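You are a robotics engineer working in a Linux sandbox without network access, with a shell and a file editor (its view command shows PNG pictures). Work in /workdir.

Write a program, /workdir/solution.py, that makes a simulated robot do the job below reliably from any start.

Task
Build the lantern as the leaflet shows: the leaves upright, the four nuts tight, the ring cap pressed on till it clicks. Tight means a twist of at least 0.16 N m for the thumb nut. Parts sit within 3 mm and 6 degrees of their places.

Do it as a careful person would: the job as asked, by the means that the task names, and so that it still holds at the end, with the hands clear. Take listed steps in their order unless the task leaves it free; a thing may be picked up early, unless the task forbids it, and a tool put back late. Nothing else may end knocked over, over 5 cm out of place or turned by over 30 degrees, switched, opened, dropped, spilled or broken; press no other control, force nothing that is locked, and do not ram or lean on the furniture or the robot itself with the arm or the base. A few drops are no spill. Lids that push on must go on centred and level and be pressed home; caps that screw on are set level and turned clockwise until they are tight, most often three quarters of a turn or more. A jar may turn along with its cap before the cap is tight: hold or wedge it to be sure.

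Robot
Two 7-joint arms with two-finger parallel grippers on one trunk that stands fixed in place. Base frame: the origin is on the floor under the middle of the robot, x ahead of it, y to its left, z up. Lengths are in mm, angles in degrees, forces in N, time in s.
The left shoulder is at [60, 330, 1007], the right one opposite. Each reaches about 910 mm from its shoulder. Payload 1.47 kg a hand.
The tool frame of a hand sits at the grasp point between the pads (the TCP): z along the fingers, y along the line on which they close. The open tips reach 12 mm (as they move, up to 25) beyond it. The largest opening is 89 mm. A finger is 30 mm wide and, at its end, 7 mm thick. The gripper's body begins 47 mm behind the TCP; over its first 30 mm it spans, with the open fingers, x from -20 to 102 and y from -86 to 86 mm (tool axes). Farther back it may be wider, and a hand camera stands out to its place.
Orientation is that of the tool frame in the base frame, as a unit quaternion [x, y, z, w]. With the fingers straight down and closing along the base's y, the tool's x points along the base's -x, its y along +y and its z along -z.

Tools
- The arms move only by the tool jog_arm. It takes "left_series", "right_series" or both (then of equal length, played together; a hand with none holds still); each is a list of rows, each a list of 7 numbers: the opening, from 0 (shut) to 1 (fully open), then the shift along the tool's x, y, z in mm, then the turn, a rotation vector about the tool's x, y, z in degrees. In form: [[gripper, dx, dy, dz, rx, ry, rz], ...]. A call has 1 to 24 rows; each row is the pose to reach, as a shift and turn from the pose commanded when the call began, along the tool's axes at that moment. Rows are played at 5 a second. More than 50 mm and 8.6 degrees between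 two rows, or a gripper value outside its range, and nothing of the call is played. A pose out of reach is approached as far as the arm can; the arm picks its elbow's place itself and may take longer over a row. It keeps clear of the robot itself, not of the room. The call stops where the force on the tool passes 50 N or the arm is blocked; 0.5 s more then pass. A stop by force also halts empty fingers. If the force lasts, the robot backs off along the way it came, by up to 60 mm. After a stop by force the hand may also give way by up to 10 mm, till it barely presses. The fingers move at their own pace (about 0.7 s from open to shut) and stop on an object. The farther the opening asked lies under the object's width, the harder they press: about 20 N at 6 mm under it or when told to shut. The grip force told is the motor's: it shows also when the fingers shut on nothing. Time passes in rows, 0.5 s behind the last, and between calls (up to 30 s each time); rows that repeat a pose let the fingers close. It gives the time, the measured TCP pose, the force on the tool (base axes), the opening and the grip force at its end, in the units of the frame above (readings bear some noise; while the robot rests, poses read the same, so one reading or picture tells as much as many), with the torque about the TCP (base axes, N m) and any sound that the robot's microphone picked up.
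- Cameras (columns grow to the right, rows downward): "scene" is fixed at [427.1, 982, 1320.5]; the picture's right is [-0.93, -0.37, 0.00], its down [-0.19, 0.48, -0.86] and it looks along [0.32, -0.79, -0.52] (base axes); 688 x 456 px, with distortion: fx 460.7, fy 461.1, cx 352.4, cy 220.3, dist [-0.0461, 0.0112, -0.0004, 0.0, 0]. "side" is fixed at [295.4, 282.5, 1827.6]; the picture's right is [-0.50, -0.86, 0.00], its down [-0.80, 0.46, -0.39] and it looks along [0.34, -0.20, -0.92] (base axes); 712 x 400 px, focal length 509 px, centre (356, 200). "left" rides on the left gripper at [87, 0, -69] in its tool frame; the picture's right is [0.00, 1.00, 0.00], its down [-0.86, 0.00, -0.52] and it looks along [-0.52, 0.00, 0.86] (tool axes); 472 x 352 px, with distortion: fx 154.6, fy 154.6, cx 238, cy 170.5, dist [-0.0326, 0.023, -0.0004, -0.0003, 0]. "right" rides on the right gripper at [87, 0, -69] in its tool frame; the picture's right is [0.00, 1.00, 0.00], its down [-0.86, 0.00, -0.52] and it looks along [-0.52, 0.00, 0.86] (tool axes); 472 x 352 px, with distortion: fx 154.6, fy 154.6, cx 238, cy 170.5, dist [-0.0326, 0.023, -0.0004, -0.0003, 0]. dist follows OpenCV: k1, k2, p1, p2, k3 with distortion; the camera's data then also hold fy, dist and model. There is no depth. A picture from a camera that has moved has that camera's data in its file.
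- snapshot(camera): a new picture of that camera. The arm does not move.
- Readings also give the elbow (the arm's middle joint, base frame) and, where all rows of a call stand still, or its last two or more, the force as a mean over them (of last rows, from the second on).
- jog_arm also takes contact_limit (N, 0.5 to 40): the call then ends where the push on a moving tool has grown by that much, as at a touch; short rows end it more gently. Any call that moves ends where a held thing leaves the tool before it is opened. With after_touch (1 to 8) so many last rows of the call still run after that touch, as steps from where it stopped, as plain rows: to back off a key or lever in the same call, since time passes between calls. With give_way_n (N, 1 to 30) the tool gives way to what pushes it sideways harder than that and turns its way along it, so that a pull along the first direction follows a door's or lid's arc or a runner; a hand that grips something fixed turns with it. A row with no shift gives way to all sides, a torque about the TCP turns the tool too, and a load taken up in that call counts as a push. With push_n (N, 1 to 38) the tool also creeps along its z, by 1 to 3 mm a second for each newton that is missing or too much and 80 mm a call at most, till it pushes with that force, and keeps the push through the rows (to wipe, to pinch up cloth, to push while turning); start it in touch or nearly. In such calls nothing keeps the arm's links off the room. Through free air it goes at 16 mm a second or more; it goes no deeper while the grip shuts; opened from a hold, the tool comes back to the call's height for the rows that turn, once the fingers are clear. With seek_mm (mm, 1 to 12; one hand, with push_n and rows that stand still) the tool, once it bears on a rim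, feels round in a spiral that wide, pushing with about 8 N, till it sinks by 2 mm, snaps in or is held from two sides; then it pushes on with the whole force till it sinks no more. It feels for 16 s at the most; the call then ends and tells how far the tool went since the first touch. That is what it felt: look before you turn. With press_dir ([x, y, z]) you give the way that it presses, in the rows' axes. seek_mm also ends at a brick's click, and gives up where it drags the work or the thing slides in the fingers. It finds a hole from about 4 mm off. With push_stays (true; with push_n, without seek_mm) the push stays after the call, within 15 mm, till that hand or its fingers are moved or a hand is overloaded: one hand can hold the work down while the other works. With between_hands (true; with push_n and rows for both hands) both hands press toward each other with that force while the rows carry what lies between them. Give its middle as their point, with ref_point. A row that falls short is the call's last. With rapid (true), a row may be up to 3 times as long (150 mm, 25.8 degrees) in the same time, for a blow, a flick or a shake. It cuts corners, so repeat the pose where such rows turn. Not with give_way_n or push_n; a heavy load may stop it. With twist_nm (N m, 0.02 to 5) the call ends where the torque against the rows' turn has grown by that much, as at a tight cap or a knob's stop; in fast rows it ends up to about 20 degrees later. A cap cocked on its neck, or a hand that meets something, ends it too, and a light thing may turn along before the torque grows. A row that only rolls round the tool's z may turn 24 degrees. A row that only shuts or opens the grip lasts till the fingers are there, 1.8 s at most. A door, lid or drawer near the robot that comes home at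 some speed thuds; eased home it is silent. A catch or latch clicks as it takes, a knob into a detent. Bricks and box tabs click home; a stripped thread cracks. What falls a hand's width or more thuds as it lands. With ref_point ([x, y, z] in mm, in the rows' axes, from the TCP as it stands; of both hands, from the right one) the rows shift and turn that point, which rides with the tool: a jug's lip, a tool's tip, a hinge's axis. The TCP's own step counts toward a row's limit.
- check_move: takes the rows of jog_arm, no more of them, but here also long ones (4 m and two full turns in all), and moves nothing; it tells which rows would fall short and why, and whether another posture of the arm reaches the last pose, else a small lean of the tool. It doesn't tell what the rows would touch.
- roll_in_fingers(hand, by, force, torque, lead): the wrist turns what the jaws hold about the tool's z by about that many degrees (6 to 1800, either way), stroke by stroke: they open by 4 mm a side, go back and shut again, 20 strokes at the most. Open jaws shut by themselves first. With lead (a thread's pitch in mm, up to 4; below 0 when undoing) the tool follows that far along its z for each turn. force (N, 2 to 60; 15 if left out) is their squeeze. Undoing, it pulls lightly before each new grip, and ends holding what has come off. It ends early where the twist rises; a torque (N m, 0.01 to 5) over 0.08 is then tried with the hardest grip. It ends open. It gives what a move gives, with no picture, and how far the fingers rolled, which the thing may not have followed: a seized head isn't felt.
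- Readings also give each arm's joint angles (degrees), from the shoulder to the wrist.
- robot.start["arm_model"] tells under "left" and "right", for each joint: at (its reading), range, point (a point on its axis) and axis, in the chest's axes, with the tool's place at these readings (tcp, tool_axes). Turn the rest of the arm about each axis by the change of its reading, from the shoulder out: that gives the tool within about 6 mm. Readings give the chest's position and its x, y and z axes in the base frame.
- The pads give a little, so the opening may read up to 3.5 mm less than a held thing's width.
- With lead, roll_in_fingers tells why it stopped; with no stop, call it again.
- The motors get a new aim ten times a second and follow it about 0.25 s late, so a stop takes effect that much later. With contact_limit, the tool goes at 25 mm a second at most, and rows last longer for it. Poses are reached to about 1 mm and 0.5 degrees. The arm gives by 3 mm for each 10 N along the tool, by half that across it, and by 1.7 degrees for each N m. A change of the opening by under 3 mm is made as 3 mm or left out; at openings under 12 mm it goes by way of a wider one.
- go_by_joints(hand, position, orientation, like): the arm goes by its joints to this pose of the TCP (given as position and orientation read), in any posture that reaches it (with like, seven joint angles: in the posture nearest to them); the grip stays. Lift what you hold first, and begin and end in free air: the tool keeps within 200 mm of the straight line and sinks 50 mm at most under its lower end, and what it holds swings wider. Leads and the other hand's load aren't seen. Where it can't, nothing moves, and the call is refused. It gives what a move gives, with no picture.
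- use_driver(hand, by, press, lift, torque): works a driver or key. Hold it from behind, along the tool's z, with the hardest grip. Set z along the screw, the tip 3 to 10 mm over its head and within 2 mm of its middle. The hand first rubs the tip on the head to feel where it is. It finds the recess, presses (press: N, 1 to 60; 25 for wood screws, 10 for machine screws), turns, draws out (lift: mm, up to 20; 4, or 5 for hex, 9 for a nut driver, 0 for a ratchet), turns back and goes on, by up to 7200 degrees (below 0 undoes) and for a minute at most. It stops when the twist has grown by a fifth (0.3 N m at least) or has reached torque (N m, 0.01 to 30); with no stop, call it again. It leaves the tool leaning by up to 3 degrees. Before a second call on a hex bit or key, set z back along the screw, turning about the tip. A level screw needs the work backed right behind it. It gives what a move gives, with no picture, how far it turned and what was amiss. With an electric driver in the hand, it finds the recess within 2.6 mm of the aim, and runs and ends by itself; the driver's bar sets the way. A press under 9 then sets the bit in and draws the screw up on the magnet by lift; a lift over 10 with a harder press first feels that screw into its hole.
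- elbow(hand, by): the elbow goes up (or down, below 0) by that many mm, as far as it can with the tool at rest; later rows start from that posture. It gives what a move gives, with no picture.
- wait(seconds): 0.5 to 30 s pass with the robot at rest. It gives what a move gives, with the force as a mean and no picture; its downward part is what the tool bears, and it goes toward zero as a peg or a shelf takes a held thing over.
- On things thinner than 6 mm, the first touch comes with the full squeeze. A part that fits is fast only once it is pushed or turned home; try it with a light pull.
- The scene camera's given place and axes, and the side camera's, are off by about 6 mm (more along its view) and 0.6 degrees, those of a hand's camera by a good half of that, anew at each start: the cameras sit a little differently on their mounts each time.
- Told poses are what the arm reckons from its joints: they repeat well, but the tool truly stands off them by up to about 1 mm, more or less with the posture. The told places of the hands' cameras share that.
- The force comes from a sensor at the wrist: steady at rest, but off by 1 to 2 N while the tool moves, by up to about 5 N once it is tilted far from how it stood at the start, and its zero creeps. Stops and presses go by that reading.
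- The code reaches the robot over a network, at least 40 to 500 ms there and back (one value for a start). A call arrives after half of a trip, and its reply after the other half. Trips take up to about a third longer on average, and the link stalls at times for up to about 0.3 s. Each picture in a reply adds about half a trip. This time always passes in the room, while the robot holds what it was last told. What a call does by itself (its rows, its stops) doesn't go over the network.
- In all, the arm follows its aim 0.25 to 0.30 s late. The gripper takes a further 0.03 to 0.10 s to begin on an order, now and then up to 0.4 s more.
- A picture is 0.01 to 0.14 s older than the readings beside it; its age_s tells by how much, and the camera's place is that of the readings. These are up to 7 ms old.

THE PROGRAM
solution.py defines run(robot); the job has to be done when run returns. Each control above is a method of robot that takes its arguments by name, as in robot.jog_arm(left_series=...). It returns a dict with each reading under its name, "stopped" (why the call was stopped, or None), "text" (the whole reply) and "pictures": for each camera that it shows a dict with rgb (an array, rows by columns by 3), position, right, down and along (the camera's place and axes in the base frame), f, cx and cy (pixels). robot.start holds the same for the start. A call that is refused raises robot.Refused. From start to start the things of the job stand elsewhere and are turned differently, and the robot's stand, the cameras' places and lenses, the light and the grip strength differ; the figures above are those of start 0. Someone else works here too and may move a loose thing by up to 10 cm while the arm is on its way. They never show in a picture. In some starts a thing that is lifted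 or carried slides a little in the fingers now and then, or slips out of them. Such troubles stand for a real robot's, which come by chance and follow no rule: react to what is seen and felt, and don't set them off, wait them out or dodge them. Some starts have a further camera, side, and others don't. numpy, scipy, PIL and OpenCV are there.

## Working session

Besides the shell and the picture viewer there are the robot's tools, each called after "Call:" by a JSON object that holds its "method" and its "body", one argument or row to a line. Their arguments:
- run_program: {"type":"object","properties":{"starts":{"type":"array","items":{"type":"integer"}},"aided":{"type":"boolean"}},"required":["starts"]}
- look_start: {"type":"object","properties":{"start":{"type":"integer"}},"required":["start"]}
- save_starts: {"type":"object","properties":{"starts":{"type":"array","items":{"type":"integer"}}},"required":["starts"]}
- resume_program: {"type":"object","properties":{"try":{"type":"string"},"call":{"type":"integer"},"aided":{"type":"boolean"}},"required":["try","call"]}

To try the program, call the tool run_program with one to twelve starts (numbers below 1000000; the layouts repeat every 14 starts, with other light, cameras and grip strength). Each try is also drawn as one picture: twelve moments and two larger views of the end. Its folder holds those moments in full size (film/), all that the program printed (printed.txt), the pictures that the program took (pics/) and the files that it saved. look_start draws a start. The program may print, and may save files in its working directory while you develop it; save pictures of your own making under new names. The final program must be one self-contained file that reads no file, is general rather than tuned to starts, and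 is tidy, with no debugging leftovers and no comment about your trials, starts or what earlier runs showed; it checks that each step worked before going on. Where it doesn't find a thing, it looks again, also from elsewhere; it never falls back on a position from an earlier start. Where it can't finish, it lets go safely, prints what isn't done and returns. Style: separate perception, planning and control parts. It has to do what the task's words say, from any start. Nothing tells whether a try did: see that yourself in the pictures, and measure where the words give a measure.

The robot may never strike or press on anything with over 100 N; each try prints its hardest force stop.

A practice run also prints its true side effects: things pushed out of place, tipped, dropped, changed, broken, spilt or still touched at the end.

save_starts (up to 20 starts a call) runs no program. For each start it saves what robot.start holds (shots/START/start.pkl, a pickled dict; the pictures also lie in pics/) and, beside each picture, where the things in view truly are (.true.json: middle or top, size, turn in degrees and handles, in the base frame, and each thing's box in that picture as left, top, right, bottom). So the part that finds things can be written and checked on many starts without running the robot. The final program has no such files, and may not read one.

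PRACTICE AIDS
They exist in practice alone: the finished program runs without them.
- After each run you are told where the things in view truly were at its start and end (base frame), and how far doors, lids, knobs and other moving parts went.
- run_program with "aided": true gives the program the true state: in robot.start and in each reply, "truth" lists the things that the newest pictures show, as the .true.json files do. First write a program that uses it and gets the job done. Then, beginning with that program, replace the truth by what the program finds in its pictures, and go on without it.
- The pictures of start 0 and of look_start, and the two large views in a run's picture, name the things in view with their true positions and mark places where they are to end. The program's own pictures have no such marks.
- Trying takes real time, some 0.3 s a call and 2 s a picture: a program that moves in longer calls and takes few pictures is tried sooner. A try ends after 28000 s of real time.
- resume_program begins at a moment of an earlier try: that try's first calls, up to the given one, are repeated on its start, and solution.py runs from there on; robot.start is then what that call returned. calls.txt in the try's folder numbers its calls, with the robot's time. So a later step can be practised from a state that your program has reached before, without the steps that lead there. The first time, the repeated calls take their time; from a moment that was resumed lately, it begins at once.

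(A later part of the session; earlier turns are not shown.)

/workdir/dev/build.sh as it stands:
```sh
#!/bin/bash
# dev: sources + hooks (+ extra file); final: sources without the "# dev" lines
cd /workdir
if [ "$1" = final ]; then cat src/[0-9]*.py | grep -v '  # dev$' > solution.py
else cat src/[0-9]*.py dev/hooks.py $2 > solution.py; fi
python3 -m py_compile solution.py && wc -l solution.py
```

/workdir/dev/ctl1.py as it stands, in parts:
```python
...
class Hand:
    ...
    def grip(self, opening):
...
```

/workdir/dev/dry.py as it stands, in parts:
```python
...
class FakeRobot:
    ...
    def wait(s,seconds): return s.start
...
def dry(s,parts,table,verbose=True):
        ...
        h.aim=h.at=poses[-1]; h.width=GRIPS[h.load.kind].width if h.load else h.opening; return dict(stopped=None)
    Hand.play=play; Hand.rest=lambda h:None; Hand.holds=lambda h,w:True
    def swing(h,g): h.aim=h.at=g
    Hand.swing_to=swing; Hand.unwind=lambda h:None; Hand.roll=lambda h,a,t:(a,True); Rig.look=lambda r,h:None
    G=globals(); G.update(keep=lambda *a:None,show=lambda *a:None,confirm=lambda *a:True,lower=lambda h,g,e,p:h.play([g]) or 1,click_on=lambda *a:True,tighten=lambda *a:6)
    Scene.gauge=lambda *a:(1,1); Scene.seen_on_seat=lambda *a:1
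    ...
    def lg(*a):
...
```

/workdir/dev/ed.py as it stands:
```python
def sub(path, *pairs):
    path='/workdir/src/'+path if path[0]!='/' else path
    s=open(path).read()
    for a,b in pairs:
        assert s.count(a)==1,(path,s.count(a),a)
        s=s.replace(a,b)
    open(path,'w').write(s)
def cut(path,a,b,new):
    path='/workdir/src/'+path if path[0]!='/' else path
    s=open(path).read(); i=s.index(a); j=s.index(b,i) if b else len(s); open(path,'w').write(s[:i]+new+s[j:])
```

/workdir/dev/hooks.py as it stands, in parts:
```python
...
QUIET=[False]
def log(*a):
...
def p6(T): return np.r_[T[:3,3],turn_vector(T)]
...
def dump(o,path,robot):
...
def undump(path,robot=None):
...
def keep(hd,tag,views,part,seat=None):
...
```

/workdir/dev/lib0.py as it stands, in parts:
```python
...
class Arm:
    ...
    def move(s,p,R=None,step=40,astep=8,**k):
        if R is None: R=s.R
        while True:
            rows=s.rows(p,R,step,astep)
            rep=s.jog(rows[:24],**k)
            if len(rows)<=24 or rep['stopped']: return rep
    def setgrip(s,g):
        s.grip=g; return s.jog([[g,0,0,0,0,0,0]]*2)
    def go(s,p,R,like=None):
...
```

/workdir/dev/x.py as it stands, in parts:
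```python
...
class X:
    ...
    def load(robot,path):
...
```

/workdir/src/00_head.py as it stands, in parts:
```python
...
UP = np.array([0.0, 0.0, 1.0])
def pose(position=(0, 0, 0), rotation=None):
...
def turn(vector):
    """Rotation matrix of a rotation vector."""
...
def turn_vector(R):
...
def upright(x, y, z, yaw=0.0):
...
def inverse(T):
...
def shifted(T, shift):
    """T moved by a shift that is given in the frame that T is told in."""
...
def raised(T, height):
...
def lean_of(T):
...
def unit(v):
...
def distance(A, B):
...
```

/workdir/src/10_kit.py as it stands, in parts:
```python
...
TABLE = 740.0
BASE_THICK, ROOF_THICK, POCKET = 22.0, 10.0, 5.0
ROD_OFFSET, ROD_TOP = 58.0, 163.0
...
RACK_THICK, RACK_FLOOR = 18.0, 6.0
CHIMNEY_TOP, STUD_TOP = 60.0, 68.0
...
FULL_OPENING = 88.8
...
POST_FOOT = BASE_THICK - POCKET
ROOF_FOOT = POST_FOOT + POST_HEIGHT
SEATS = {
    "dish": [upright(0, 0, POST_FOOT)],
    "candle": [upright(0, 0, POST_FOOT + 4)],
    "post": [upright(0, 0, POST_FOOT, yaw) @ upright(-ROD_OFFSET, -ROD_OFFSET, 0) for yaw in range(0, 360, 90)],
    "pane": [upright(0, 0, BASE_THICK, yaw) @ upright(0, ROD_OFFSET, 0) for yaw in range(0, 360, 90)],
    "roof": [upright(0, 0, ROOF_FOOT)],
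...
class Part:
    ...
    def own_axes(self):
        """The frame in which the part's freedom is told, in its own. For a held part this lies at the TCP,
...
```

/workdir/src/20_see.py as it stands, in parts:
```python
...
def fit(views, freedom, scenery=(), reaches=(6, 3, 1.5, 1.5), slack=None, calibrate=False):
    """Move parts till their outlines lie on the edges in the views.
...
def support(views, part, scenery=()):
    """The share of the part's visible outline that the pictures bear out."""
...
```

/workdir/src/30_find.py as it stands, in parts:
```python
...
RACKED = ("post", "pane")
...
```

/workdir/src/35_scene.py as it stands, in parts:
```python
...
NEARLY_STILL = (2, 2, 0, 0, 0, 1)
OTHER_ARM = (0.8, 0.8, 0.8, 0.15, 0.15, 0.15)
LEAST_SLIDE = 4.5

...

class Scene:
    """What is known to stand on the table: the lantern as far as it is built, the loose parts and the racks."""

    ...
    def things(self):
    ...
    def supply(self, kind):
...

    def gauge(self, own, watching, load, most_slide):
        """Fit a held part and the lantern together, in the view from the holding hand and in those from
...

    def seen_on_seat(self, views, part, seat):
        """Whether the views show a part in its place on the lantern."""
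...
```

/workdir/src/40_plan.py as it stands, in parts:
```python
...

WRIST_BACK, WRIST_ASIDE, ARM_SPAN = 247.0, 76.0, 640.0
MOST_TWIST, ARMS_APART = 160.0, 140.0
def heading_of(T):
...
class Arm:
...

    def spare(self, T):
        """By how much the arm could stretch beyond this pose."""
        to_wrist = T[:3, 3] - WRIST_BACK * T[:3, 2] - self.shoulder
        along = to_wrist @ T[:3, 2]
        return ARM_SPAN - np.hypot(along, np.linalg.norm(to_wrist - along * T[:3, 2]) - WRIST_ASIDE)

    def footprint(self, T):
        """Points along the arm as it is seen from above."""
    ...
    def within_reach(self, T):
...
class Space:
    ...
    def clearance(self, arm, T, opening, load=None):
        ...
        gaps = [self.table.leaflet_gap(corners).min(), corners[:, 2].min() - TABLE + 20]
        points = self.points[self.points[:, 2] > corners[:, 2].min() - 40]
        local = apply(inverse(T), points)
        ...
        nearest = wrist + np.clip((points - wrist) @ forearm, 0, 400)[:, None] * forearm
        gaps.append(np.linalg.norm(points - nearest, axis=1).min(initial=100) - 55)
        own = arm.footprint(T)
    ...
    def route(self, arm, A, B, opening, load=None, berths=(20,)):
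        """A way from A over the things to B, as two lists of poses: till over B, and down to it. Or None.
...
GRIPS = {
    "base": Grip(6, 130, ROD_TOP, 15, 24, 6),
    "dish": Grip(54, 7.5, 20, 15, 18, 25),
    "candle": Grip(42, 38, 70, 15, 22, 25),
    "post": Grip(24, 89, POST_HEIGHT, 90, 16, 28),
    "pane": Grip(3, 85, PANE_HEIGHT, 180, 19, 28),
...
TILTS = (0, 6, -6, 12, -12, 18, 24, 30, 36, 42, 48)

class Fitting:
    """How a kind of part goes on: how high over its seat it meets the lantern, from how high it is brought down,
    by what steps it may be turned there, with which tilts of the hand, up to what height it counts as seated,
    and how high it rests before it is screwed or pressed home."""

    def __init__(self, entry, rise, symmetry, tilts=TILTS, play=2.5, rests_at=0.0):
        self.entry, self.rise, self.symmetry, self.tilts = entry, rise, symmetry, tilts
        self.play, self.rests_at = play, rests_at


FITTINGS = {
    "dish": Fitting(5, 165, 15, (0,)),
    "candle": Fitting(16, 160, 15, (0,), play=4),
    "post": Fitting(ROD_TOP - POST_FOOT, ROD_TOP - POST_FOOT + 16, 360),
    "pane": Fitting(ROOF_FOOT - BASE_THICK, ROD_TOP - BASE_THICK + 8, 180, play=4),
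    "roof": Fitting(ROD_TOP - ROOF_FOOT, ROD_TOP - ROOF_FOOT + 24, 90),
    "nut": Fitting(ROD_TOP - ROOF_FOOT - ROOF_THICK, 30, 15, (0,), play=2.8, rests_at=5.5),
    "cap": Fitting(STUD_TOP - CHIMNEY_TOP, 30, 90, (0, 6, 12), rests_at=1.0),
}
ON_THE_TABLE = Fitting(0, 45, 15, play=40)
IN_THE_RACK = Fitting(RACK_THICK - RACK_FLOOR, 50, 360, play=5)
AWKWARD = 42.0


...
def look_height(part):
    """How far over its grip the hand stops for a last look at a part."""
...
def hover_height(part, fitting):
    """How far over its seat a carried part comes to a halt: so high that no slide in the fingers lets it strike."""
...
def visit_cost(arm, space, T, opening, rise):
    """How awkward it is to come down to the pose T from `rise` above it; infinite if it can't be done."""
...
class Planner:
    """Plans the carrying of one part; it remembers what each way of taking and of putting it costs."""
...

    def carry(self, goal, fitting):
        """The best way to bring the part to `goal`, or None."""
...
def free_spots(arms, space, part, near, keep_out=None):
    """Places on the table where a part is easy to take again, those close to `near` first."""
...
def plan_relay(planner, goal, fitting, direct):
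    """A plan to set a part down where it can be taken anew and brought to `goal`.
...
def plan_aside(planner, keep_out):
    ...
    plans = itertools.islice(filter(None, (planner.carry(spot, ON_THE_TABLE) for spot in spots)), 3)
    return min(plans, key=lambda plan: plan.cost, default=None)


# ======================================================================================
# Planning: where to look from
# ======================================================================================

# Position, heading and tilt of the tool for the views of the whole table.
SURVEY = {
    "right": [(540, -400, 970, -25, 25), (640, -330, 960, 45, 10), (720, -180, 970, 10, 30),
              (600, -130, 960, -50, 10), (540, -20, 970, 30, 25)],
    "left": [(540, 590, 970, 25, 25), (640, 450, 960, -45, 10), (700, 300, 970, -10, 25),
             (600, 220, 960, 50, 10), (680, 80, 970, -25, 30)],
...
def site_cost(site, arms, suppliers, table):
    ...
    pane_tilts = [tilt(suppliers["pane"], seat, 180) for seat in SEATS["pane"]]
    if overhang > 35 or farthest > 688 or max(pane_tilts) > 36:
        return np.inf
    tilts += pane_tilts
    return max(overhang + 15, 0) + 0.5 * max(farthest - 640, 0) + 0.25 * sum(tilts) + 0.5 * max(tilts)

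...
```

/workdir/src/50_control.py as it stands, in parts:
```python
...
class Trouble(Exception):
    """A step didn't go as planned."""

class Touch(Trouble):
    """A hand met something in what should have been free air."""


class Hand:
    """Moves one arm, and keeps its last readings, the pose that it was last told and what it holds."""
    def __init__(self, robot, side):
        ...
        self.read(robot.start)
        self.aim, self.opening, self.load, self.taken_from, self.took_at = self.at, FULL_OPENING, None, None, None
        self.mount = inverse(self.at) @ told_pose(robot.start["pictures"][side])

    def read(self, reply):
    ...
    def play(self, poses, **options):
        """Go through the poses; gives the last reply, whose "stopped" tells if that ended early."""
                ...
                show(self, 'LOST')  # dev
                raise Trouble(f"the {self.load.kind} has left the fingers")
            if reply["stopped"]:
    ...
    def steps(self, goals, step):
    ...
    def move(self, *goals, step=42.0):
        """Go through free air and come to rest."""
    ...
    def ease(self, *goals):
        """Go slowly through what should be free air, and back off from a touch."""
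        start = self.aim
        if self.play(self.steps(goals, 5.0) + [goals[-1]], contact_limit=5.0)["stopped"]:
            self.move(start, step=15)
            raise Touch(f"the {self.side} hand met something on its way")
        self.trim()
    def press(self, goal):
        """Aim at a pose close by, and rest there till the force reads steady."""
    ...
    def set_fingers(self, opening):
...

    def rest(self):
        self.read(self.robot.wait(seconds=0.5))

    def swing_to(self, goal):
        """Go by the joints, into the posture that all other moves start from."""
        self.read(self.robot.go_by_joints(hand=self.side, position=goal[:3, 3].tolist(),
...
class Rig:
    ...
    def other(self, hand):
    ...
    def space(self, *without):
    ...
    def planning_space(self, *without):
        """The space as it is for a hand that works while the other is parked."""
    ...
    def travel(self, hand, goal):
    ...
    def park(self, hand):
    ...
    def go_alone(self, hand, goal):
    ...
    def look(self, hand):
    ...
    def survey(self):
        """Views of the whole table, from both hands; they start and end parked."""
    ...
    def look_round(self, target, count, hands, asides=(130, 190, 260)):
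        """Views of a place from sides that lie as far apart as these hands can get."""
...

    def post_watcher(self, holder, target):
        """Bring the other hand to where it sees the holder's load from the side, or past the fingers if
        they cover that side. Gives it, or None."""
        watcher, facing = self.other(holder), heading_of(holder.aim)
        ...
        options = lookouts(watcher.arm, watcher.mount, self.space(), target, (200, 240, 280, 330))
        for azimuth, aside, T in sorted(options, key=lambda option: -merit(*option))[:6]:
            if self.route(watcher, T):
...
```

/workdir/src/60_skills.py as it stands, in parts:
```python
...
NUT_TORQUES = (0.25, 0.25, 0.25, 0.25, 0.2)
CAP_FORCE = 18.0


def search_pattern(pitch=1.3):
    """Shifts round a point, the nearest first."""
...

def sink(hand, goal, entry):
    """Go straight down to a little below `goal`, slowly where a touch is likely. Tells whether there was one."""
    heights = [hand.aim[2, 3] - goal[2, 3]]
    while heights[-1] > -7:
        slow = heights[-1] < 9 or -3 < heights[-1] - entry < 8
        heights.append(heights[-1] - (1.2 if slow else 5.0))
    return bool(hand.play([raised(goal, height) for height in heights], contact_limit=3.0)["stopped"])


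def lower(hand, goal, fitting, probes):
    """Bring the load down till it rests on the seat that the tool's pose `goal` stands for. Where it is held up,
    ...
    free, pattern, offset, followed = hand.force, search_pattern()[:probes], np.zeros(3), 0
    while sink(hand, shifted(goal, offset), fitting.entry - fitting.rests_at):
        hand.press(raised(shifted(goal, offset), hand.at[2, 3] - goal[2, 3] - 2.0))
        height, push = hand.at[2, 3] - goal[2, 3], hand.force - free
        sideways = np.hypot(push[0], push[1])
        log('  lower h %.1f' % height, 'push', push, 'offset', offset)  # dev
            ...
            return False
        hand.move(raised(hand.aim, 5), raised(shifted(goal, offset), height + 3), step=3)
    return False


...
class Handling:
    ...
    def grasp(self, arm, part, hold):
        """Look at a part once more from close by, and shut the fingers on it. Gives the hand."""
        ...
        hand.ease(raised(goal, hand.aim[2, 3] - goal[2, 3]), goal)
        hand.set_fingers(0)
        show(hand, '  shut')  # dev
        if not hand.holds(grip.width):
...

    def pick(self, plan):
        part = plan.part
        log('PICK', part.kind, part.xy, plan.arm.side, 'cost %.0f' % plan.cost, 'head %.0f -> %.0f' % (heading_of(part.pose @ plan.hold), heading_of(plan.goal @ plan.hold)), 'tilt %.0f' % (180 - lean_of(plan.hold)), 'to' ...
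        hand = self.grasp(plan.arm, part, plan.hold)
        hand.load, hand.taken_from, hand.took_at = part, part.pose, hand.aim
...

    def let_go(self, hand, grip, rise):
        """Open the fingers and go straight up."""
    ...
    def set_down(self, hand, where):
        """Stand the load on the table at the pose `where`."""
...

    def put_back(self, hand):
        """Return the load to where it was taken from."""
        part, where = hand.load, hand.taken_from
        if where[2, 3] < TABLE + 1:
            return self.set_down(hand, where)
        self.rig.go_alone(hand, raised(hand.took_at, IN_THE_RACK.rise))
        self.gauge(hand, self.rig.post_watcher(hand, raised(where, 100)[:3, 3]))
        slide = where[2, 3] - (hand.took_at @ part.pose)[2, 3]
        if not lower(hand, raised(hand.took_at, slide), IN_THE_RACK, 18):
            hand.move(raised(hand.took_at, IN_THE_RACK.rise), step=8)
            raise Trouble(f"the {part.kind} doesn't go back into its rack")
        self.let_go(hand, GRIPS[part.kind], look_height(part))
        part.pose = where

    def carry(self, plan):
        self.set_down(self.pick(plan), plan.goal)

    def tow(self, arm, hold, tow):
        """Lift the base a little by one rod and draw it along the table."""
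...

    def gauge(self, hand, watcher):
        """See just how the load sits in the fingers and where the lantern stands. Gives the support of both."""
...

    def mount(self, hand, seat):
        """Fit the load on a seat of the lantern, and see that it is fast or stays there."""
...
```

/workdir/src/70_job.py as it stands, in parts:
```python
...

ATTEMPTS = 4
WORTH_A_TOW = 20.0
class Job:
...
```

```bash
cd /workdir && cat > /tmp/e.py <<'E'
exec(open('/workdir/dev/ed.py').read())
# ---- planning
sub('40_plan.py',
('WRIST_BACK, WRIST_ASIDE, ARM_SPAN = 247.0, 76.0, 640.0','WRIST_BACK, WRIST_ASIDE, FOREARM_RADIUS, ARM_SPAN = 247.0, 76.0, 63.0, 640.0'),
('''        wrist = T[:3, 3] - WRIST_BACK * T[:3, 2]
        forearm = unit(arm.shoulder - wrist)
''','''        wrist = arm.wrist(T)
        forearm = unit(arm.shoulder - wrist)
'''),
('.min(initial=100) - 55)','.min(initial=200) - FOREARM_RADIUS)'),
('points = self.points[self.points[:, 2] > corners[:, 2].min() - 40]','points = self.points[self.points[:, 2] > corners[:, 2].min() - 60]'),
('farthest > 688','farthest > 682'),
)
cut('40_plan.py','    def spare(self, T):','    def footprint','''    def wrist(self, T):
        """Where the forearm ends: behind the tool, and off its axis toward the shoulder."""
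        behind = T[:3, 3] - WRIST_BACK * T[:3, 2]
        inward = self.shoulder - behind
        return behind + WRIST_ASIDE * unit(inward - (inward @ T[:3, 2]) * T[:3, 2])

    def spare(self, T):
        """By how much the arm could stretch beyond this pose."""
        return ARM_SPAN - np.linalg.norm(self.wrist(T) - self.shoulder)

''')
cut('40_plan.py','class Fitting:','AWKWARD =','''class Fitting:
    """How a kind of part goes on: how high over its seat it meets the lantern, from how high it is brought down,
    by what steps it may be turned there, with which tilts of the hand, how far off its seat it is sure to bear
    on the entry (along and across the pads), up to what height it counts as seated, and how high it rests
    before it is screwed or pressed home."""

    def __init__(self, entry, rise, symmetry, tilts=TILTS, aside=None, play=2.5, rests_at=0.0):
        self.entry, self.rise, self.symmetry, self.tilts = entry, rise, symmetry, tilts
        self.aside, self.play, self.rests_at = aside, play, rests_at


FITTINGS = {
    "dish": Fitting(POCKET, 165, 15, (0,), (0, 5)),
    "candle": Fitting(16, 160, 15, (0,), (0, 5), play=8),
    "post": Fitting(ROD_TOP - POST_FOOT, ROD_TOP - POST_FOOT + 16, 360, aside=(6.5, 6.5)),
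    "pane": Fitting(ROOF_FOOT - BASE_THICK, ROD_TOP - BASE_THICK + 8, 180, aside=(0, 7), play=8),
    "roof": Fitting(ROD_TOP - ROOF_FOOT, ROD_TOP - ROOF_FOOT + 24, 90, aside=(0, 9)),
    "nut": Fitting(ROD_TOP - ROOF_FOOT - ROOF_THICK, 30, 15, (0,), (0, 5), rests_at=5.5),
    "cap": Fitting(STUD_TOP - CHIMNEY_TOP, 30, 90, (0, 6, 12), rests_at=1.0),
}
ON_THE_TABLE = Fitting(0, 45, 15, play=40)
IN_THE_RACK = Fitting(RACK_THICK - RACK_FLOOR, 50, 180, play=5)
''')
sub('40_plan.py',('''    return min(plans, key=lambda plan: plan.cost, default=None)
''','''    return min(plans, key=lambda plan: plan.cost, default=None)


def plan_set_down(arm, space, load, near):
    """Poses on the table where an arm can stand the part that it holds, the handiest first."""
    hold, opening = inverse(load.pose), GRIPS[load.kind].opening
    for spot in free_spots([arm], space, load, near):
        goals = [spot @ upright(0, 0, 0, yaw) for yaw in range(0, 360, 30)]
        costs = [visit_cost(arm, space, goal @ hold, opening, look_height(load)) for goal in goals]
        if min(costs) < AWKWARD:
            yield goals[np.argmin(costs)]
'''))
# ---- scene
cut('35_scene.py','LEAST_SLIDE = 4.5','class Scene','''

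def in_hand_freedom(kind, swung=False):
    """How far a held part may be off. The hand that takes a pane can't see where along it the fingers are."""
    along = 4 if kind == "pane" else 2 if swung else 1.2
    return along, 0.3, 1 if swung else 0.15, 0.1, 4 if swung else 0.1, 3 if kind in ("roof", "cap") else 0.1


''')
cut('35_scene.py','    def gauge(','    def seen_on_seat','''    def gauge(self, own, watching, load, shaken):
        """Fit a held part and the lantern together, in the view from the holding hand and in those from
        the other one. A post or pane counts as held fast unless the pictures show that it has swung; if it
        has been `shaken`, they need show it less clearly. Gives the support of both."""
        views, start, axes, scenery = [own] + watching, load.pose, load.own_axes(), self.things()
        slack = {view: OTHER_ARM for view in watching}
        before = self.lantern.pose  # dev
        fit(views, {self.lantern: NEARLY_STILL}, scenery, (5, 3, 1.5), slack)
        trials = []
        for swing in (None, 0, -6, 6) if load.kind in RACKED else (None,):
            load.pose = start @ axes @ pose(rotation=turn((0, swing or 0, 0))) @ inverse(axes)
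            freedom = in_hand_freedom(load.kind, swing is not None)
            fit(views, {load: freedom}, scenery, (4, 2, 1.5))
            handicap = 0 if swing is None else 0.03 if shaken else 0.15
            trials.append((support(views, load, scenery) - handicap, freedom, load.pose))
        _, freedom, load.pose = max(trials, key=lambda trial: trial[0])
        fit(views, {load: freedom, self.lantern: NEARLY_STILL}, scenery, (2, 1.5), slack)
        backing = [support(views, part, scenery) for part in (load, self.lantern)]
        log('  gauge', np.argmax([t[0] for t in trials]), 'part', p6(inverse(axes) @ inverse(start) @ load.pose @ axes), 'base', p6(inverse(before) @ self.lantern.pose), 'sup', np.array(backing), np.array([t[0] for t in trials]))  # dev
        return backing

''')
# ---- control
sub('50_control.py',
('''        self.aim, self.opening, self.load, self.taken_from, self.took_at = self.at, FULL_OPENING, None, None, None
''','''        self.aim, self.opening, self.load, self.taken_from, self.tare = self.at, FULL_OPENING, None, None, 0.0
'''),
('''        if self.play(self.steps(goals, 5.0) + [goals[-1]], contact_limit=5.0)["stopped"]:
''','''        reply = self.play(self.steps(goals, 5.0) + [goals[-1]], contact_limit=5.0)
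        if reply["stopped"] or distance(self.at, goals[-1]) > 8:
'''),
('''    def rest(self):
        self.read(self.robot.wait(seconds=0.5))
''','''    def rest(self):
        """Stand still for a moment; gives the weight that hangs on the hand since it was last tared."""
        self.read(self.robot.wait(seconds=0.5))
        return self.tare - self.force[2]
'''),
('''    def post_watcher(self, holder, target):
        """Bring the other hand to where it sees the holder's load from the side, or past the fingers if
        they cover that side. Gives it, or None."""''','''    def post_watcher(self, holder, target, elsewhere=False):
        """Bring the other hand to where it sees the holder's load from the side, or past the fingers if
        they cover that side; if asked, to `elsewhere` than it is. Gives that hand, or None."""'''),
('''        for azimuth, aside, T in sorted(options,''','''        options = [option for option in options if not elsewhere or distance(option[2], watcher.aim) > 80]
        for azimuth, aside, T in sorted(options,'''),
)
sub('60_skills.py',
('CAP_FORCE = 18.0\n','CAP_FORCE = 18.0\nHEAVIER_THAN_A_PART = 1.5\nNOTABLE_SLIDE = 2.0\n'),
('while heights[-1] > -7:','while heights[-1] > -10:'),
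('''def sink(hand, goal, entry):
    """Go straight down to a little below `goal`, slowly where a touch is likely. Tells whether there was one."""
''','''def sink(hand, goal, entry):
    """Go straight down to a little below `goal`, slowly where a touch is likely. Gives the height over `goal`
    at which the load bears on something, or None."""
'''),
('''    return bool(hand.play([raised(goal, height) for height in heights], contact_limit=3.0)["stopped"])
''','''    if not hand.play([raised(goal, height) for height in heights], contact_limit=3.0)["stopped"]:
        return None
    hand.press(raised(goal, hand.at[2, 3] - goal[2, 3] - 2.0))
    return hand.at[2, 3] - goal[2, 3]


def feel_slide(hand, goal, fitting):
    """Touch the entry with the load, beside its seat. Gives how much lower the load hangs than was thought."""
    beside = (hand.aim @ hand.load.pose @ hand.load.own_axes())[:3, :2] @ fitting.aside
    entry = shifted(goal, (*beside[:2], fitting.entry))
    hand.press(raised(entry, hand.aim[2, 3] - entry[2, 3]))
    free = hand.force
    for _ in range(4):
        slide = sink(hand, entry, 0)
        log('  feel', slide and round(slide, 1), hand.force - free)  # dev
        if slide is None or hand.force[2] > free[2] + 1.5:
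            break
    hand.move(raised(hand.aim, 6), raised(entry, max(slide or 0, 0) + 12), step=4)
    return slide
'''),
('''    while sink(hand, shifted(goal, offset), fitting.entry - fitting.rests_at):
        hand.press(raised(shifted(goal, offset), hand.at[2, 3] - goal[2, 3] - 2.0))
        height, push = hand.at[2, 3] - goal[2, 3], hand.force - free
''','''    while True:
        height = sink(hand, shifted(goal, offset), fitting.entry - fitting.rests_at)
        if height is None:
            return False
        push = hand.force - free
'''),
('''height + 3), step=3)
    return False
''','''height + 3), step=3)
'''),
('''        hand.set_fingers(0)
''','''        hand.tare -= hand.rest()
        hand.set_fingers(0)
'''),
)
cut('60_skills.py','''        hand = self.grasp(plan.arm, part, plan.hold)''','    def let_go','''        hand, grip = self.grasp(plan.arm, part, plan.hold), GRIPS[part.kind]
        hand.load, hand.taken_from, start = part, part.pose, hand.aim
        part.pose, part.hand = inverse(plan.hold), hand.side
        for _ in range(3):
            hand.move(raised(start, grip.lift), step=8)
            weight = hand.rest()
            log('  weight', part.kind, '%.2f' % weight)  # dev
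            if weight < HEAVIER_THAN_A_PART or part.kind not in RACKED:
                return hand
            hand.move(start, step=4)
            hand.move(*(start @ part.pose @ upright(s, s, 0, 2 * s) @ plan.hold for s in (1, -1, 0.5, -0.5, 0)), step=1)
        self.let_go(hand, grip, look_height(part))
        raise Trouble(f"the {part.kind} is stuck in what it stands in")

''')
sub('60_skills.py',('''    def pick(self, plan):
''','''    def pick(self, plan):
        """Take a part and lift it a little. If its rack comes along, put that down and work the part loose."""
'''))
cut('60_skills.py','    def put_back','    def carry','''    def put_back(self, hand):
        """Stand the load on a free spot of the table; a pane goes back into its rack."""
        part, where = hand.load, hand.taken_from
        self.rig.park(self.rig.other(hand))
        if part.kind != "pane":
            for spot in itertools.islice(plan_set_down(hand.arm, self.rig.space(), part, where[:2, 3]), 8):
                if self.rig.route(hand, raised(spot @ inverse(part.pose), ON_THE_TABLE.rise)):
                    return self.set_down(hand, spot)
            raise Trouble(f"there is no room to set the {part.kind} down")
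        self.rig.travel(hand, hand.arm.within_reach(raised(where @ inverse(part.pose), IN_THE_RACK.rise)))
        goal = where @ inverse(part.pose)
        if not lower(hand, goal, IN_THE_RACK, 18):
            hand.move(raised(goal, IN_THE_RACK.rise), step=8)
            raise Trouble("the pane doesn't go back into its rack")
        self.let_go(hand, GRIPS["pane"], look_height(part))
        part.pose = where

''')
cut('60_skills.py','    def gauge(self, hand','    def mount(','''    def line_up(self, hand, watcher, seat, height, shaken=False):
        """Bring the load to a height over its seat, and see just how it sits in the fingers and where the
        lantern stands. Gives how well the pictures bear the load out."""
        hand.ease(hand.arm.within_reach(raised(self.tool_at(hand.load, seat), height)))
        own, watching = self.rig.look(hand), [self.rig.look(watcher)] if watcher else []
        keep(self, 'gauge_' + hand.load.kind, [own] + watching, hand.load)  # dev
        load_backing, lantern_backing = self.scene.gauge(own, watching, hand.load, shaken)
        if lantern_backing < 0.4 and watcher:
            raise Trouble("the lantern isn't where it was")
        return load_backing

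    def approach(self, hand, watcher, seat):
        """Line the load up over its seat by sight, and find by touch whether it has slid in the fingers."""
        part, fitting, as_taken = hand.load, FITTINGS[hand.load.kind], hand.load.pose
        hover, close = hover_height(part, fitting), fitting.entry + GRIPS[part.kind].depth + 8
        for height in (hover, close) if hover > close + 40 else (hover,):
            backing = self.line_up(hand, watcher, seat, height)
        if fitting.aside:
            slide = feel_slide(hand, self.tool_at(part, seat), fitting)
            if slide is None:
                raise Trouble(f"the {part.kind} meets nothing where its seat should be")
            part.pose = raised(as_taken if slide > NOTABLE_SLIDE else part.pose, 0) @ pose(-slide * UP)
            if slide > NOTABLE_SLIDE:
                backing = self.line_up(hand, watcher, seat, fitting.entry + 16, shaken=True)
        if backing < 0.2:
            raise Trouble(f"the {part.kind} doesn't sit in the fingers as it should")

    def seat_load(self, hand, seat):
        """Bring the load down on a seat of the lantern, with the other hand watching.
        Gives the tool's pose for the seat, and the watcher."""
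        part, fitting = hand.load, FITTINGS[hand.load.kind]
        self.rig.go_alone(hand, hand.arm.within_reach(raised(self.tool_at(part, seat), hover_height(part, fitting))))
        target = raised(self.scene.lantern.pose @ seat, fitting.entry + part.shape.height / 4)[:3, 3]
        watcher = self.rig.post_watcher(hand, target)
        self.approach(hand, watcher, seat)
        for attempt, probes in enumerate((6, 18)):
            if attempt:
                watcher = self.rig.post_watcher(hand, target, elsewhere=True) or watcher
                self.line_up(hand, watcher, seat, fitting.entry + 16, shaken=True)
            goal = self.tool_at(part, seat)
            hand.ease(raised(goal, min(hand.aim[2, 3] - goal[2, 3], fitting.entry + 14)))
            if lower(hand, goal, fitting, probes):
                return goal, watcher
            hand.move(raised(hand.aim, goal[2, 3] + fitting.entry + 16 - hand.aim[2, 3]), step=8)
        raise Trouble(f"the {part.kind} doesn't go into its place")

''')
sub('60_skills.py',('part.pose = raised(as_taken if slide > NOTABLE_SLIDE else part.pose, 0) @ pose','part.pose = (as_taken if slide > NOTABLE_SLIDE else part.pose) @ pose'))
sub('50_control.py',('''class Touch(Trouble):
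    """A hand met something in what should have been free air."""


''',''),('raise Touch(','raise Trouble('))
sub('70_job.py',('ATTEMPTS = 4','ATTEMPTS = 6'))
E
python3 /tmp/e.py && sed -i 's/Hand.rest=lambda h:None/Hand.rest=lambda h:0/; s/click_on=lambda/feel_slide=lambda *a:0,click_on=lambda/' dev/dry.py && export OMP_NUM_THREADS=1 OPENBLAS_NUM_THREADS=1 && (python3 dev/dry.py 7 0 1 2 3 4 5 > /tmp/d1 2>&1 & python3 dev/dry.py 6 8 9 10 11 12 13 > /tmp/d2 2>&1; wait); cat /tmp/d1 /tmp/d2 | sed -E 's#/[0-9]+ # #g' | cut -c1-260
```

```text
7 OK 18s [inf/49] TOWR(559,-50,7) [32/26] disL12> disL canL6> canL posR posR posR posR6 panL panL panL12 panL12 rooR42 nutL nutL nutL nutR capL/2
0 OK 19s [inf/93] canL> nutL> nutR> nutL> TOWL(603,110,27) [43/42] disL canL posR6 posR30 posR6 posR30 panL panL panL panL rooR12 nutL nutL nutR nutL36> nutL capL/6
1 OK 17s [inf/71] nutL> nutR> canL> TOWL(597,142,-17) [33/41] disL canL posR12 posR24 posR42 posR> posL panL6 panL12 panL12 panL6 rooR18 nutL nutL nutL nutL capL/2
2 OK 22s [inf/89] disL> nutL> nutR> nutL> TOWR(586,46,24) [48/47] disL canL posR posR posR18 posR24 panL panL panL panL6 rooR nutR nutL nutL nutR24> nutL capL/2
3 OK 19s [inf/94] disL> nutR> nutL> canL> TOWL(576,49,-41) [51/50] disL canL posR posR posR18 posR24> posL panL panL panL panL rooR nutR nutR nutL nutL capL/2
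4 OK 25s [inf/91] disL> nutL> nutL> TOWL(577,28,43) [54/55] disL canL posR posR posR18 posR12 panL panL panL panL rooR nutL nutL nutR nutR12> nutL capL/2
5 OK 20s [inf/64] nutR> nutL> TOWL(603,109,27) [43/42] disL42> disL canL posR6 posR24 posR12 posR30 panL panL panL panL rooR12 nutL nutR nutL nutR48> nutL capL/3
6 OK 18s [inf/67] disL> nutL> nutL> TOWL(600,193,22) [37/39] disL canL posR24 posR12 posR36 posL36> posL panL panL panL6 panL12 rooL18 nutL nutL nutL nutL capL/2
8 FAIL 3s [inf/-1] !Trouble("the base can't be brought within reach") [inf/-1] !Trouble("the base can't be brought within reach") [inf/-1] !Trouble("the base can't be brought within reach") [inf/-1] !Trouble("the base can't be brought within reach") [inf/-1] !
9 OK 16s [inf/51] nutL> TOWL(598,159,19) [35/35] disL canL posR30 posR12 posR18 posR18> posL panL panL panL panL rooR18 nutL nutL nutL nutL capL/2
10 OK 22s [inf/97] disL> nutL> nutL> TOWL(604,109,-31) [35/42] disL canL posR posR24 posR24 posR36 panL panL panL panL rooL12 nutL nutL nutL nutR12> nutL capL/2
11 OK 16s [inf/72] disL> nutR> nutL> TOWL(584,34,-20) [36/33] disL canL posR posR6 posR12 posR24 panL panL6 panL6 panL12 rooR48 nutL nutL nutL nutR capL/4
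12 OK 22s [inf/88] nutL> nutL> TOWL(576,52,-39) [49/49] disL30> disL canL posR posR posR24 posR12 panL panL panL panL rooR nutL nutL nutR nutR36> nutL capL12/10
13 OK 22s [inf/94] disL> nutL> nutL> nutL> nutL> TOWL(602,79,26) [43/46] disL canL posR posR6 posR24 posR30 panL6 panL6 panL12 panL12 rooR12 nutL nutL nutR nutL capL/3
```

```bash
cd /workdir && cat > /tmp/e.py <<'E'
exec(open('/workdir/dev/ed.py').read())
sub('40_plan.py',('farthest > 682','farthest > 687'),('63.0, 640.0','63.0, 642.0'),('ROOF_THICK, 30, 15','ROOF_THICK, 24, 15'),
('+ 0.5 * max(farthest - 640, 0) +','+ 0.5 * max(farthest - 640, 0) + 2 * max(farthest - 675, 0) +'))
E
python3 /tmp/e.py; cat > /tmp/q.py <<'E'
exec(open('/workdir/dev/load.py').read())
QUIET[0]=True
job=undump('/workdir/runs/016_start21/c12.pkl'); sc=job.scene; f=FITTINGS['roof']; part=sc.supply('roof')[0]; L=sc.lantern.pose
for dx,dy,da in ((0,0,0),(10,0,0),(20,0,0),(0,10,0),(0,-10,0),(30,-10,0),(0,0,20),(0,0,-20),(40,0,0)):
    sc.lantern.pose=shifted(L,(dx,dy,0))@upright(0,0,0,da)
    pl=Planner(job.rig.arms,job.rig.planning_space(part),part); goal=sc.lantern.pose@SEATS['roof'][0]; p=pl.carry(goal,f); r=plan_relay(pl,goal,f,p)
    print(dx,dy,da,*[q and (q.arm.side,round(q.cost),round(180-lean_of(q.hold)),round(heading_of(part.pose@q.hold))) for q in (p,r)])
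E
python3 /tmp/q.py; python3 dev/dry.py 8 | cut -c1-300
```

```text
0 0 0 ('right', 31, 30, 20) None
10 0 0 ('right', 31, 30, 20) None
20 0 0 ('right', 31, 30, 20) None
0 10 0 ('right', 30, 48, 50) None
0 -10 0 ('right', 31, 30, 20) None
30 -10 0 ('right', 31, 30, 20) None
0 0 20 ('right', 30, 48, 50) None
0 0 -20 ('right', 30, 30, 20) None
40 0 0 ('right', 32, 30, 20) None
8 OK 21s [inf/175] disL>/3 nutL12>/10 nutR>/5 nutL>/2 TOWL(606,57,43) [118/95] disL/15 canL/13 posR/10 posR/7 posR24/15 posR24/18 panL6/13 panL12/24 panL6/25 panL6/8 rooR6/7 nutL/16 nutL/17 nutR/17 nutR30>/19 nutL/28 capL/2
```

```bash
cd /workdir && cat > dev/e_drop.py <<'E'

def drop_on_way(hand,route,frac):
    poses=hand.steps(route,42.0); k=int(np.clip(frac*len(poses),1,len(poses)-1))
    hand.play(poses[:max(k-3,0)]) if k>3 else None
    batch=poses[max(k-3,0):k+2]; back=inverse(hand.aim); n=min(k,3); op=GRIPS[hand.load.kind].opening
    rows=[[0 if i<n else op/FULL_OPENING,*(back@T)[:3,3].tolist(),*turn_vector(back@T).tolist()] for i,T in enumerate(batch)]
    hand.read(hand.robot.jog_arm(**{hand.side+'_series':rows})); hand.aim=hand.at; hand.opening=op
def run(robot):
    job=Job(robot); rig,sc,hd=job.rig,job.scene,job.handling; rng=np.random.default_rng(int(abs(robot.start['left_position'][0])*10))
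    try:
        for hand in rig.hands: hand.swing_to(hand.arm.park)
        job.take_stock(); lost=[]
        for kind in ('post','pane','nut','candle','cap','dish','post','pane','nut','nut'):
            try:
                f=FITTINGS[kind]; plan=None
                for part in sc.supply(kind):
                    pl=Planner(rig.arms,rig.planning_space(part),part)
                    for _ in range(12):
                        plan=plan or pl.carry(upright(rng.uniform(560,640),rng.uniform(-100,250),TABLE+215,rng.uniform(0,360)),Fitting(0,10,90))
                    if plan: break
                if not plan: continue
                hand=hd.pick(plan); route=rig.route(hand,hand.arm.within_reach(plan.goal@plan.hold),(10,2))[0]
                far=[i for i,T in enumerate(route) if np.linalg.norm((T-hand.aim)[:2,3])>15]
                hand.move(*route[:far[0]]); drop_on_way(hand,route[far[0]:],rng.uniform(0.15,0.8))
                log('DROP',kind,hand.at[:3,3]); lost.append((kind,hand.at[:3,3])); sc.loose.remove(hand.load); hand.load=None; rig.park(hand)
            except Trouble as e:
                log('TROUBLE',kind,e)
                for h in rig.hands:
                    if h.load: sc.loose.remove(h.load); h.load=None
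                job.clear_hands()
        views=rig.survey(); T={}
        pack=lambda vs:[(v.camera,v.reply['pictures'][v.camera.name],v.tools,v.openings) for v in vs]
        close=[rig.look_round(np.array([*xyz[:2],TABLE+20]),3,rig.hands) for k,xyz in lost]
        job.clear_hands()
        tr={tuple(np.round(t['centre'],-1))+(t['name'],):t for v in views+sum(close,[]) for t in v.reply['truth']}
        dump(dict(scene=sc,views=pack(views),close=[pack(c) for c in close],lost=lost,truth=list(tr.values())),'drops.pkl',robot)
    except Exception: log(traceback.format_exc()); raise
E
dev/build.sh dev dev/e_drop.py
```

```text
2153 solution.py
```

Call:
{"method": "run_program", "body": {
  "starts": [42,44,47,51,52],
  "aided": true
}}

```text
start 42: the program ran to its end; ended at 660 s after 276 calls; force stops 0; side effects: ln pane0 on the floor; picture: runs/017_start42/film.png
truly, at the start (base frame, mm): lantern base middle [777.0, 70.0, 822.0], turned 174.0 degrees; candle dish middle [630.0, 553.0, 750.0], turned 82.0 degrees; lantern candle middle [540.0, 83.0, 778.0], turned -55.0 degrees; corner post middle [597.0, -260.0, 808.0], turned 68.0 degrees; leaf pane middle [697.0, 452.0, 805.0], turned -3.0 degrees; corner post middle [572.0, -321.0, 808.0], turned 68.0 degrees; leaf pane middle [694.0, 404.0, 805.0], turned -3.0 degrees; corner post middle [665.0, -288.0, 808.0], turned 68.0 degrees; leaf pane middle [691.0, 356.0, 805.0], turned -3.0 degrees; corner post middle [641.0, -349.0, 808.0], turned 68.0 degrees; leaf pane middle [688.0, 308.0, 805.0], turned -3.0 degrees; lantern roof middle [638.0, -131.0, 774.0], turned -93.0 degrees; ring cap middle [732.0, 220.0, 767.0], turned 34.0 degrees; thumb nut middle [860.0, 219.0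, 748.0], turned -4.0 degrees; thumb nut middle [581.0, 206.0, 748.0], turned 79.0 degrees; thumb nut middle [605.0, 32.0, 748.0], turned 179.0 degrees
truly, at the end (base frame, mm): lantern base middle [777.0, 70.0, 822.0], turned 174.0 degrees; candle dish middle [573.0, 324.0, 750.0], turned 86.0 degrees; lantern candle middle [518.0, 110.0, 761.0], turned -146.0 degrees; corner post middle [619.0, -273.0, 770.0], turned 22.0 degrees; leaf pane middle [-536.0, 813.0, 1.0], turned -112.0 degrees; corner post middle [572.0, -321.0, 808.0], turned 68.0 degrees; leaf pane middle [694.0, 404.0, 805.0], turned -3.0 degrees; corner post middle [665.0, -288.0, 808.0], turned 68.0 degrees; leaf pane middle [691.0, 357.0, 805.0], turned -3.0 degrees; corner post middle [640.0, -349.0, 808.0], turned 68.0 degrees; leaf pane middle [552.0, 7.0, 751.0], turned 78.0 degrees; lantern roof middle [638.0, -131.0, 774.0], turned -93.0 degrees; ring cap middle [673.0, 58.0, 767.0], turned 45.0 degrees; thumb nut middle [651.0, -19.0, 748.0], turned -52.0 degrees; thumb nut middle [613.0, 172.0, 748.0], turned 104.0 degrees; thumb nut middle [605.0, 31.0, 748.0], turned 179.0 degrees

start 44: the program ran to its end; ended at 720 s after 293 calls; force stops 0; side effects: ln pane0 on the floor; picture: runs/017_start44/film.png
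truly, at the start (base frame, mm): lantern base middle [795.0, -19.0, 822.0], turned 47.0 degrees; candle dish middle [634.0, 96.0, 750.0], turned -124.0 degrees; lantern candle middle [579.0, 283.0, 778.0], turned -100.0 degrees; corner post middle [577.0, -408.0, 808.0], turned 115.0 degrees; leaf pane middle [689.0, 365.0, 805.0], turned 12.0 degrees; corner post middle [605.0, -468.0, 808.0], turned 115.0 degrees; leaf pane middle [699.0, 318.0, 805.0], turned 12.0 degrees; corner post middle [643.0, -377.0, 808.0], turned 115.0 degrees; leaf pane middle [710.0, 271.0, 805.0], turned 12.0 degrees; corner post middle [672.0, -436.0, 808.0], turned 115.0 degrees; leaf pane middle [720.0, 224.0, 805.0], turned 12.0 degrees; lantern roof middle [590.0, -207.0, 774.0], turned -91.0 degrees; ring cap middle [569.0, 373.0, 767.0], turned 173.0 degrees; thumb nut middle [517.0, -33.0, 748.0], turned 109.0 degrees; thumb nut middle [655.0, 22.0, 748.0], turned 151.0 degrees; thumb nut middle [532.0, 75.0, 748.0], turned 102.0 degrees
truly, at the end (base frame, mm): lantern base middle [795.0, -19.0, 822.0], turned 47.0 degrees; candle dish middle [636.0, 130.0, 750.0], turned -119.0 degrees; lantern candle middle [591.0, 234.0, 778.0], turned -72.0 degrees; corner post middle [597.0, 6.0, 802.0], turned 172.0 degrees; leaf pane middle [274.0, 520.0, 1.0], turned -16.0 degrees; corner post middle [615.0, -279.0, 813.0], turned 117.0 degrees; leaf pane middle [699.0, 319.0, 805.0], turned 13.0 degrees; corner post middle [643.0, -377.0, 808.0], turned 115.0 degrees; leaf pane middle [709.0, 273.0, 805.0], turned 13.0 degrees; corner post middle [672.0, -436.0, 808.0], turned 115.0 degrees; leaf pane middle [713.0, 191.0, 763.0], turned -21.0 degrees; lantern roof middle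 [590.0, -207.0, 774.0], turned -91.0 degrees; ring cap middle [547.0, 265.0, 753.0], turned 150.0 degrees; thumb nut middle [517.0, -33.0, 748.0], turned 109.0 degrees; thumb nut middle [655.0, 22.0, 748.0], turned 151.0 degrees; thumb nut middle [532.0, 75.0, 748.0], turned 102.0 degrees

start 47: the program ran to its end; ended at 822 s after 326 calls; force stops 0; side effects: ln pane3 on the floor; picture: runs/017_start47/film.png
truly, at the start (base frame, mm): lantern base middle [708.0, 77.0, 822.0], turned 16.0 degrees; candle dish middle [881.0, 159.0, 750.0], turned -74.0 degrees; lantern candle middle [531.0, 595.0, 778.0], turned 158.0 degrees; corner post middle [682.0, -272.0, 808.0], turned 54.0 degrees; leaf pane middle [601.0, 439.0, 805.0], turned -6.0 degrees; corner post middle [643.0, -325.0, 808.0], turned 54.0 degrees; leaf pane middle [596.0, 391.0, 805.0], turned -6.0 degrees; corner post middle [741.0, -316.0, 808.0], turned 54.0 degrees; leaf pane middle [591.0, 344.0, 805.0], turned -6.0 degrees; corner post middle [702.0, -369.0, 808.0], turned 54.0 degrees; leaf pane middle [586.0, 296.0, 805.0], turned -6.0 degrees; lantern roof middle [624.0, -132.0, 774.0], turned -95.0 degrees; ring cap middle [614.0, 544.0, 767.0], turned -163.0 degrees; thumb nut middle [721.0, 362.0, 748.0], turned -53.0 degrees; thumb nut middle [533.0, 112.0, 748.0], turned 93.0 degrees; thumb nut middle [527.0, 9.0, 748.0], turned -23.0 degrees
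truly, at the end (base frame, mm): lantern base middle [708.0, 77.0, 822.0], turned 16.0 degrees; candle dish middle [807.0, 177.0, 750.0], turned -48.0 degrees; lantern candle middle [565.0, 529.0, 761.0], turned 173.0 degrees; corner post middle [743.0, -244.0, 757.0], turned 49.0 degrees; leaf pane middle [557.0, 204.0, 741.0], turned -13.0 degrees; corner post middle [618.0, -285.0, 765.0], turned -5.0 degrees; leaf pane middle [595.0, 391.0, 805.0], turned -7.0 degrees; corner post middle [741.0, -316.0, 808.0], turned 54.0 degrees; leaf pane middle [589.0, 343.0, 805.0], turned -7.0 degrees; corner post middle [702.0, -369.0, 808.0], turned 54.0 degrees; leaf pane middle [378.0, -13.0, 1.0], turned -125.0 degrees; lantern roof middle [624.0, -132.0, 774.0], turned -95.0 degrees; ring cap middle [597.0, 419.0, 789.0], turned 170.0 degrees; thumb nut middle [604.0, 97.0, 748.0], turned -118.0 degrees; thumb nut middle [533.0, 112.0, 748.0], turned 93.0 degrees; thumb nut middle [554.0, -33.0, 748.0], turned -84.0 degrees

start 51: the program ran to its end; ended at 679 s after 292 calls; force stops 0; side effects: ln candle on the floor; picture: runs/017_start51/film.png
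truly, at the start (base frame, mm): lantern base middle [680.0, 128.0, 822.0], turned 170.0 degrees; candle dish middle [570.0, 307.0, 750.0], turned -91.0 degrees; lantern candle middle [673.0, 622.0, 778.0], turned 160.0 degrees; corner post middle [699.0, -246.0, 808.0], turned 114.0 degrees; leaf pane middle [672.0, 543.0, 805.0], turned 0.0 degrees; corner post middle [726.0, -307.0, 808.0], turned 114.0 degrees; leaf pane middle [672.0, 495.0, 805.0], turned 0.0 degrees; corner post middle [766.0, -216.0, 808.0], turned 114.0 degrees; leaf pane middle [671.0, 447.0, 805.0], turned 0.0 degrees; corner post middle [793.0, -276.0, 808.0], turned 114.0 degrees; leaf pane middle [671.0, 399.0, 805.0], turned 0.0 degrees; lantern roof middle [740.0, -66.0, 774.0], turned -85.0 degrees; ring cap middle [559.0, 443.0, 767.0], turned 16.0 degrees; thumb nut middle [655.0, 326.0, 748.0], turned -30.0 degrees; thumb nut middle [549.0, 187.0, 748.0], turned 27.0 degrees; thumb nut middle [761.0, 249.0, 748.0], turned -79.0 degrees
truly, at the end (base frame, mm): lantern base middle [680.0, 128.0, 822.0], turned 170.0 degrees; candle dish middle [591.0, 268.0, 750.0], turned -78.0 degrees; lantern candle middle [-13.0, 452.0, 21.0], turned -106.0 degrees; corner post middle [676.0, -124.0, 813.0], turned 142.0 degrees; leaf pane middle [637.0, 292.0, 762.0], turned -10.0 degrees; corner post middle [726.0, -308.0, 808.0], turned 114.0 degrees; leaf pane middle [671.0, 493.0, 805.0], turned 0.0 degrees; corner post middle [767.0, -217.0, 808.0], turned 114.0 degrees; leaf pane middle [671.0, 446.0, 805.0], turned 0.0 degrees; corner post middle [591.0, -25.0, 752.0], turned -99.0 degrees; leaf pane middle [644.0, 256.0, 762.0], turned -12.0 degrees; lantern roof middle [740.0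, -66.0, 774.0], turned -85.0 degrees; ring cap middle [552.0, 528.0, 767.0], turned 13.0 degrees; thumb nut middle [655.0, 326.0, 748.0], turned -31.0 degrees; thumb nut middle [596.0, 223.0, 747.0], turned -109.0 degrees; thumb nut middle [716.0, 180.0, 769.0], turned -101.0 degrees

start 52: the program ran to its end; ended at 738 s after 311 calls; force stops 0; side effects: none; picture: runs/017_start52/film.png
truly, at the start (base frame, mm): lantern base middle [718.0, 135.0, 822.0], turned -179.0 degrees; candle dish middle [540.0, 126.0, 750.0], turned -157.0 degrees; lantern candle middle [689.0, 530.0, 778.0], turned 168.0 degrees; corner post middle [718.0, -298.0, 808.0], turned 79.0 degrees; leaf pane middle [680.0, 411.0, 805.0], turned 0.0 degrees; corner post middle [706.0, -362.0, 808.0], turned 79.0 degrees; leaf pane middle [680.0, 363.0, 805.0], turned 0.0 degrees; corner post middle [791.0, -311.0, 808.0], turned 79.0 degrees; leaf pane middle [680.0, 315.0, 805.0], turned 0.0 degrees; corner post middle [779.0, -376.0, 808.0], turned 79.0 degrees; leaf pane middle [680.0, 267.0, 805.0], turned 0.0 degrees; lantern roof middle [641.0, -100.0, 774.0], turned -91.0 degrees; ring cap middle [578.0, 498.0, 767.0], turned 14.0 degrees; thumb nut middle [524.0, 1.0, 748.0], turned -164.0 degrees; thumb nut middle [578.0, 34.0, 748.0], turned 1.0 degrees; thumb nut middle [771.0, -146.0, 748.0], turned 107.0 degrees
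truly, at the end (base frame, mm): lantern base middle [718.0, 135.0, 822.0], turned -179.0 degrees; candle dish middle [604.0, 103.0, 750.0], turned -157.0 degrees; lantern candle middle [636.0, 337.0, 889.0], turned 180.0 degrees; corner post middle [758.0, -154.0, 758.0], turned 179.0 degrees; leaf pane middle [655.0, 319.0, 821.0], turned 5.0 degrees; corner post middle [706.0, -363.0, 808.0], turned 79.0 degrees; leaf pane middle [680.0, 366.0, 805.0], turned 0.0 degrees; corner post middle [791.0, -311.0, 808.0], turned 79.0 degrees; leaf pane middle [680.0, 314.0, 805.0], turned 0.0 degrees; corner post middle [655.0, -172.0, 813.0], turned 114.0 degrees; leaf pane middle [649.0, 232.0, 810.0], turned 3.0 degrees; lantern roof middle [641.0, -100.0, 774.0], turned -91.0 degrees; ring cap middle [614.0, 168.0, 767.0], turned -25.0 degrees; thumb nut middle [524.0, 1.0, 748.0], turned -164.0 degrees; thumb nut middle [602.0, 34.0, 748.0], turned -26.0 degrees; thumb nut middle [667.0, -46.0, 758.0], turned 135.0 degrees
```

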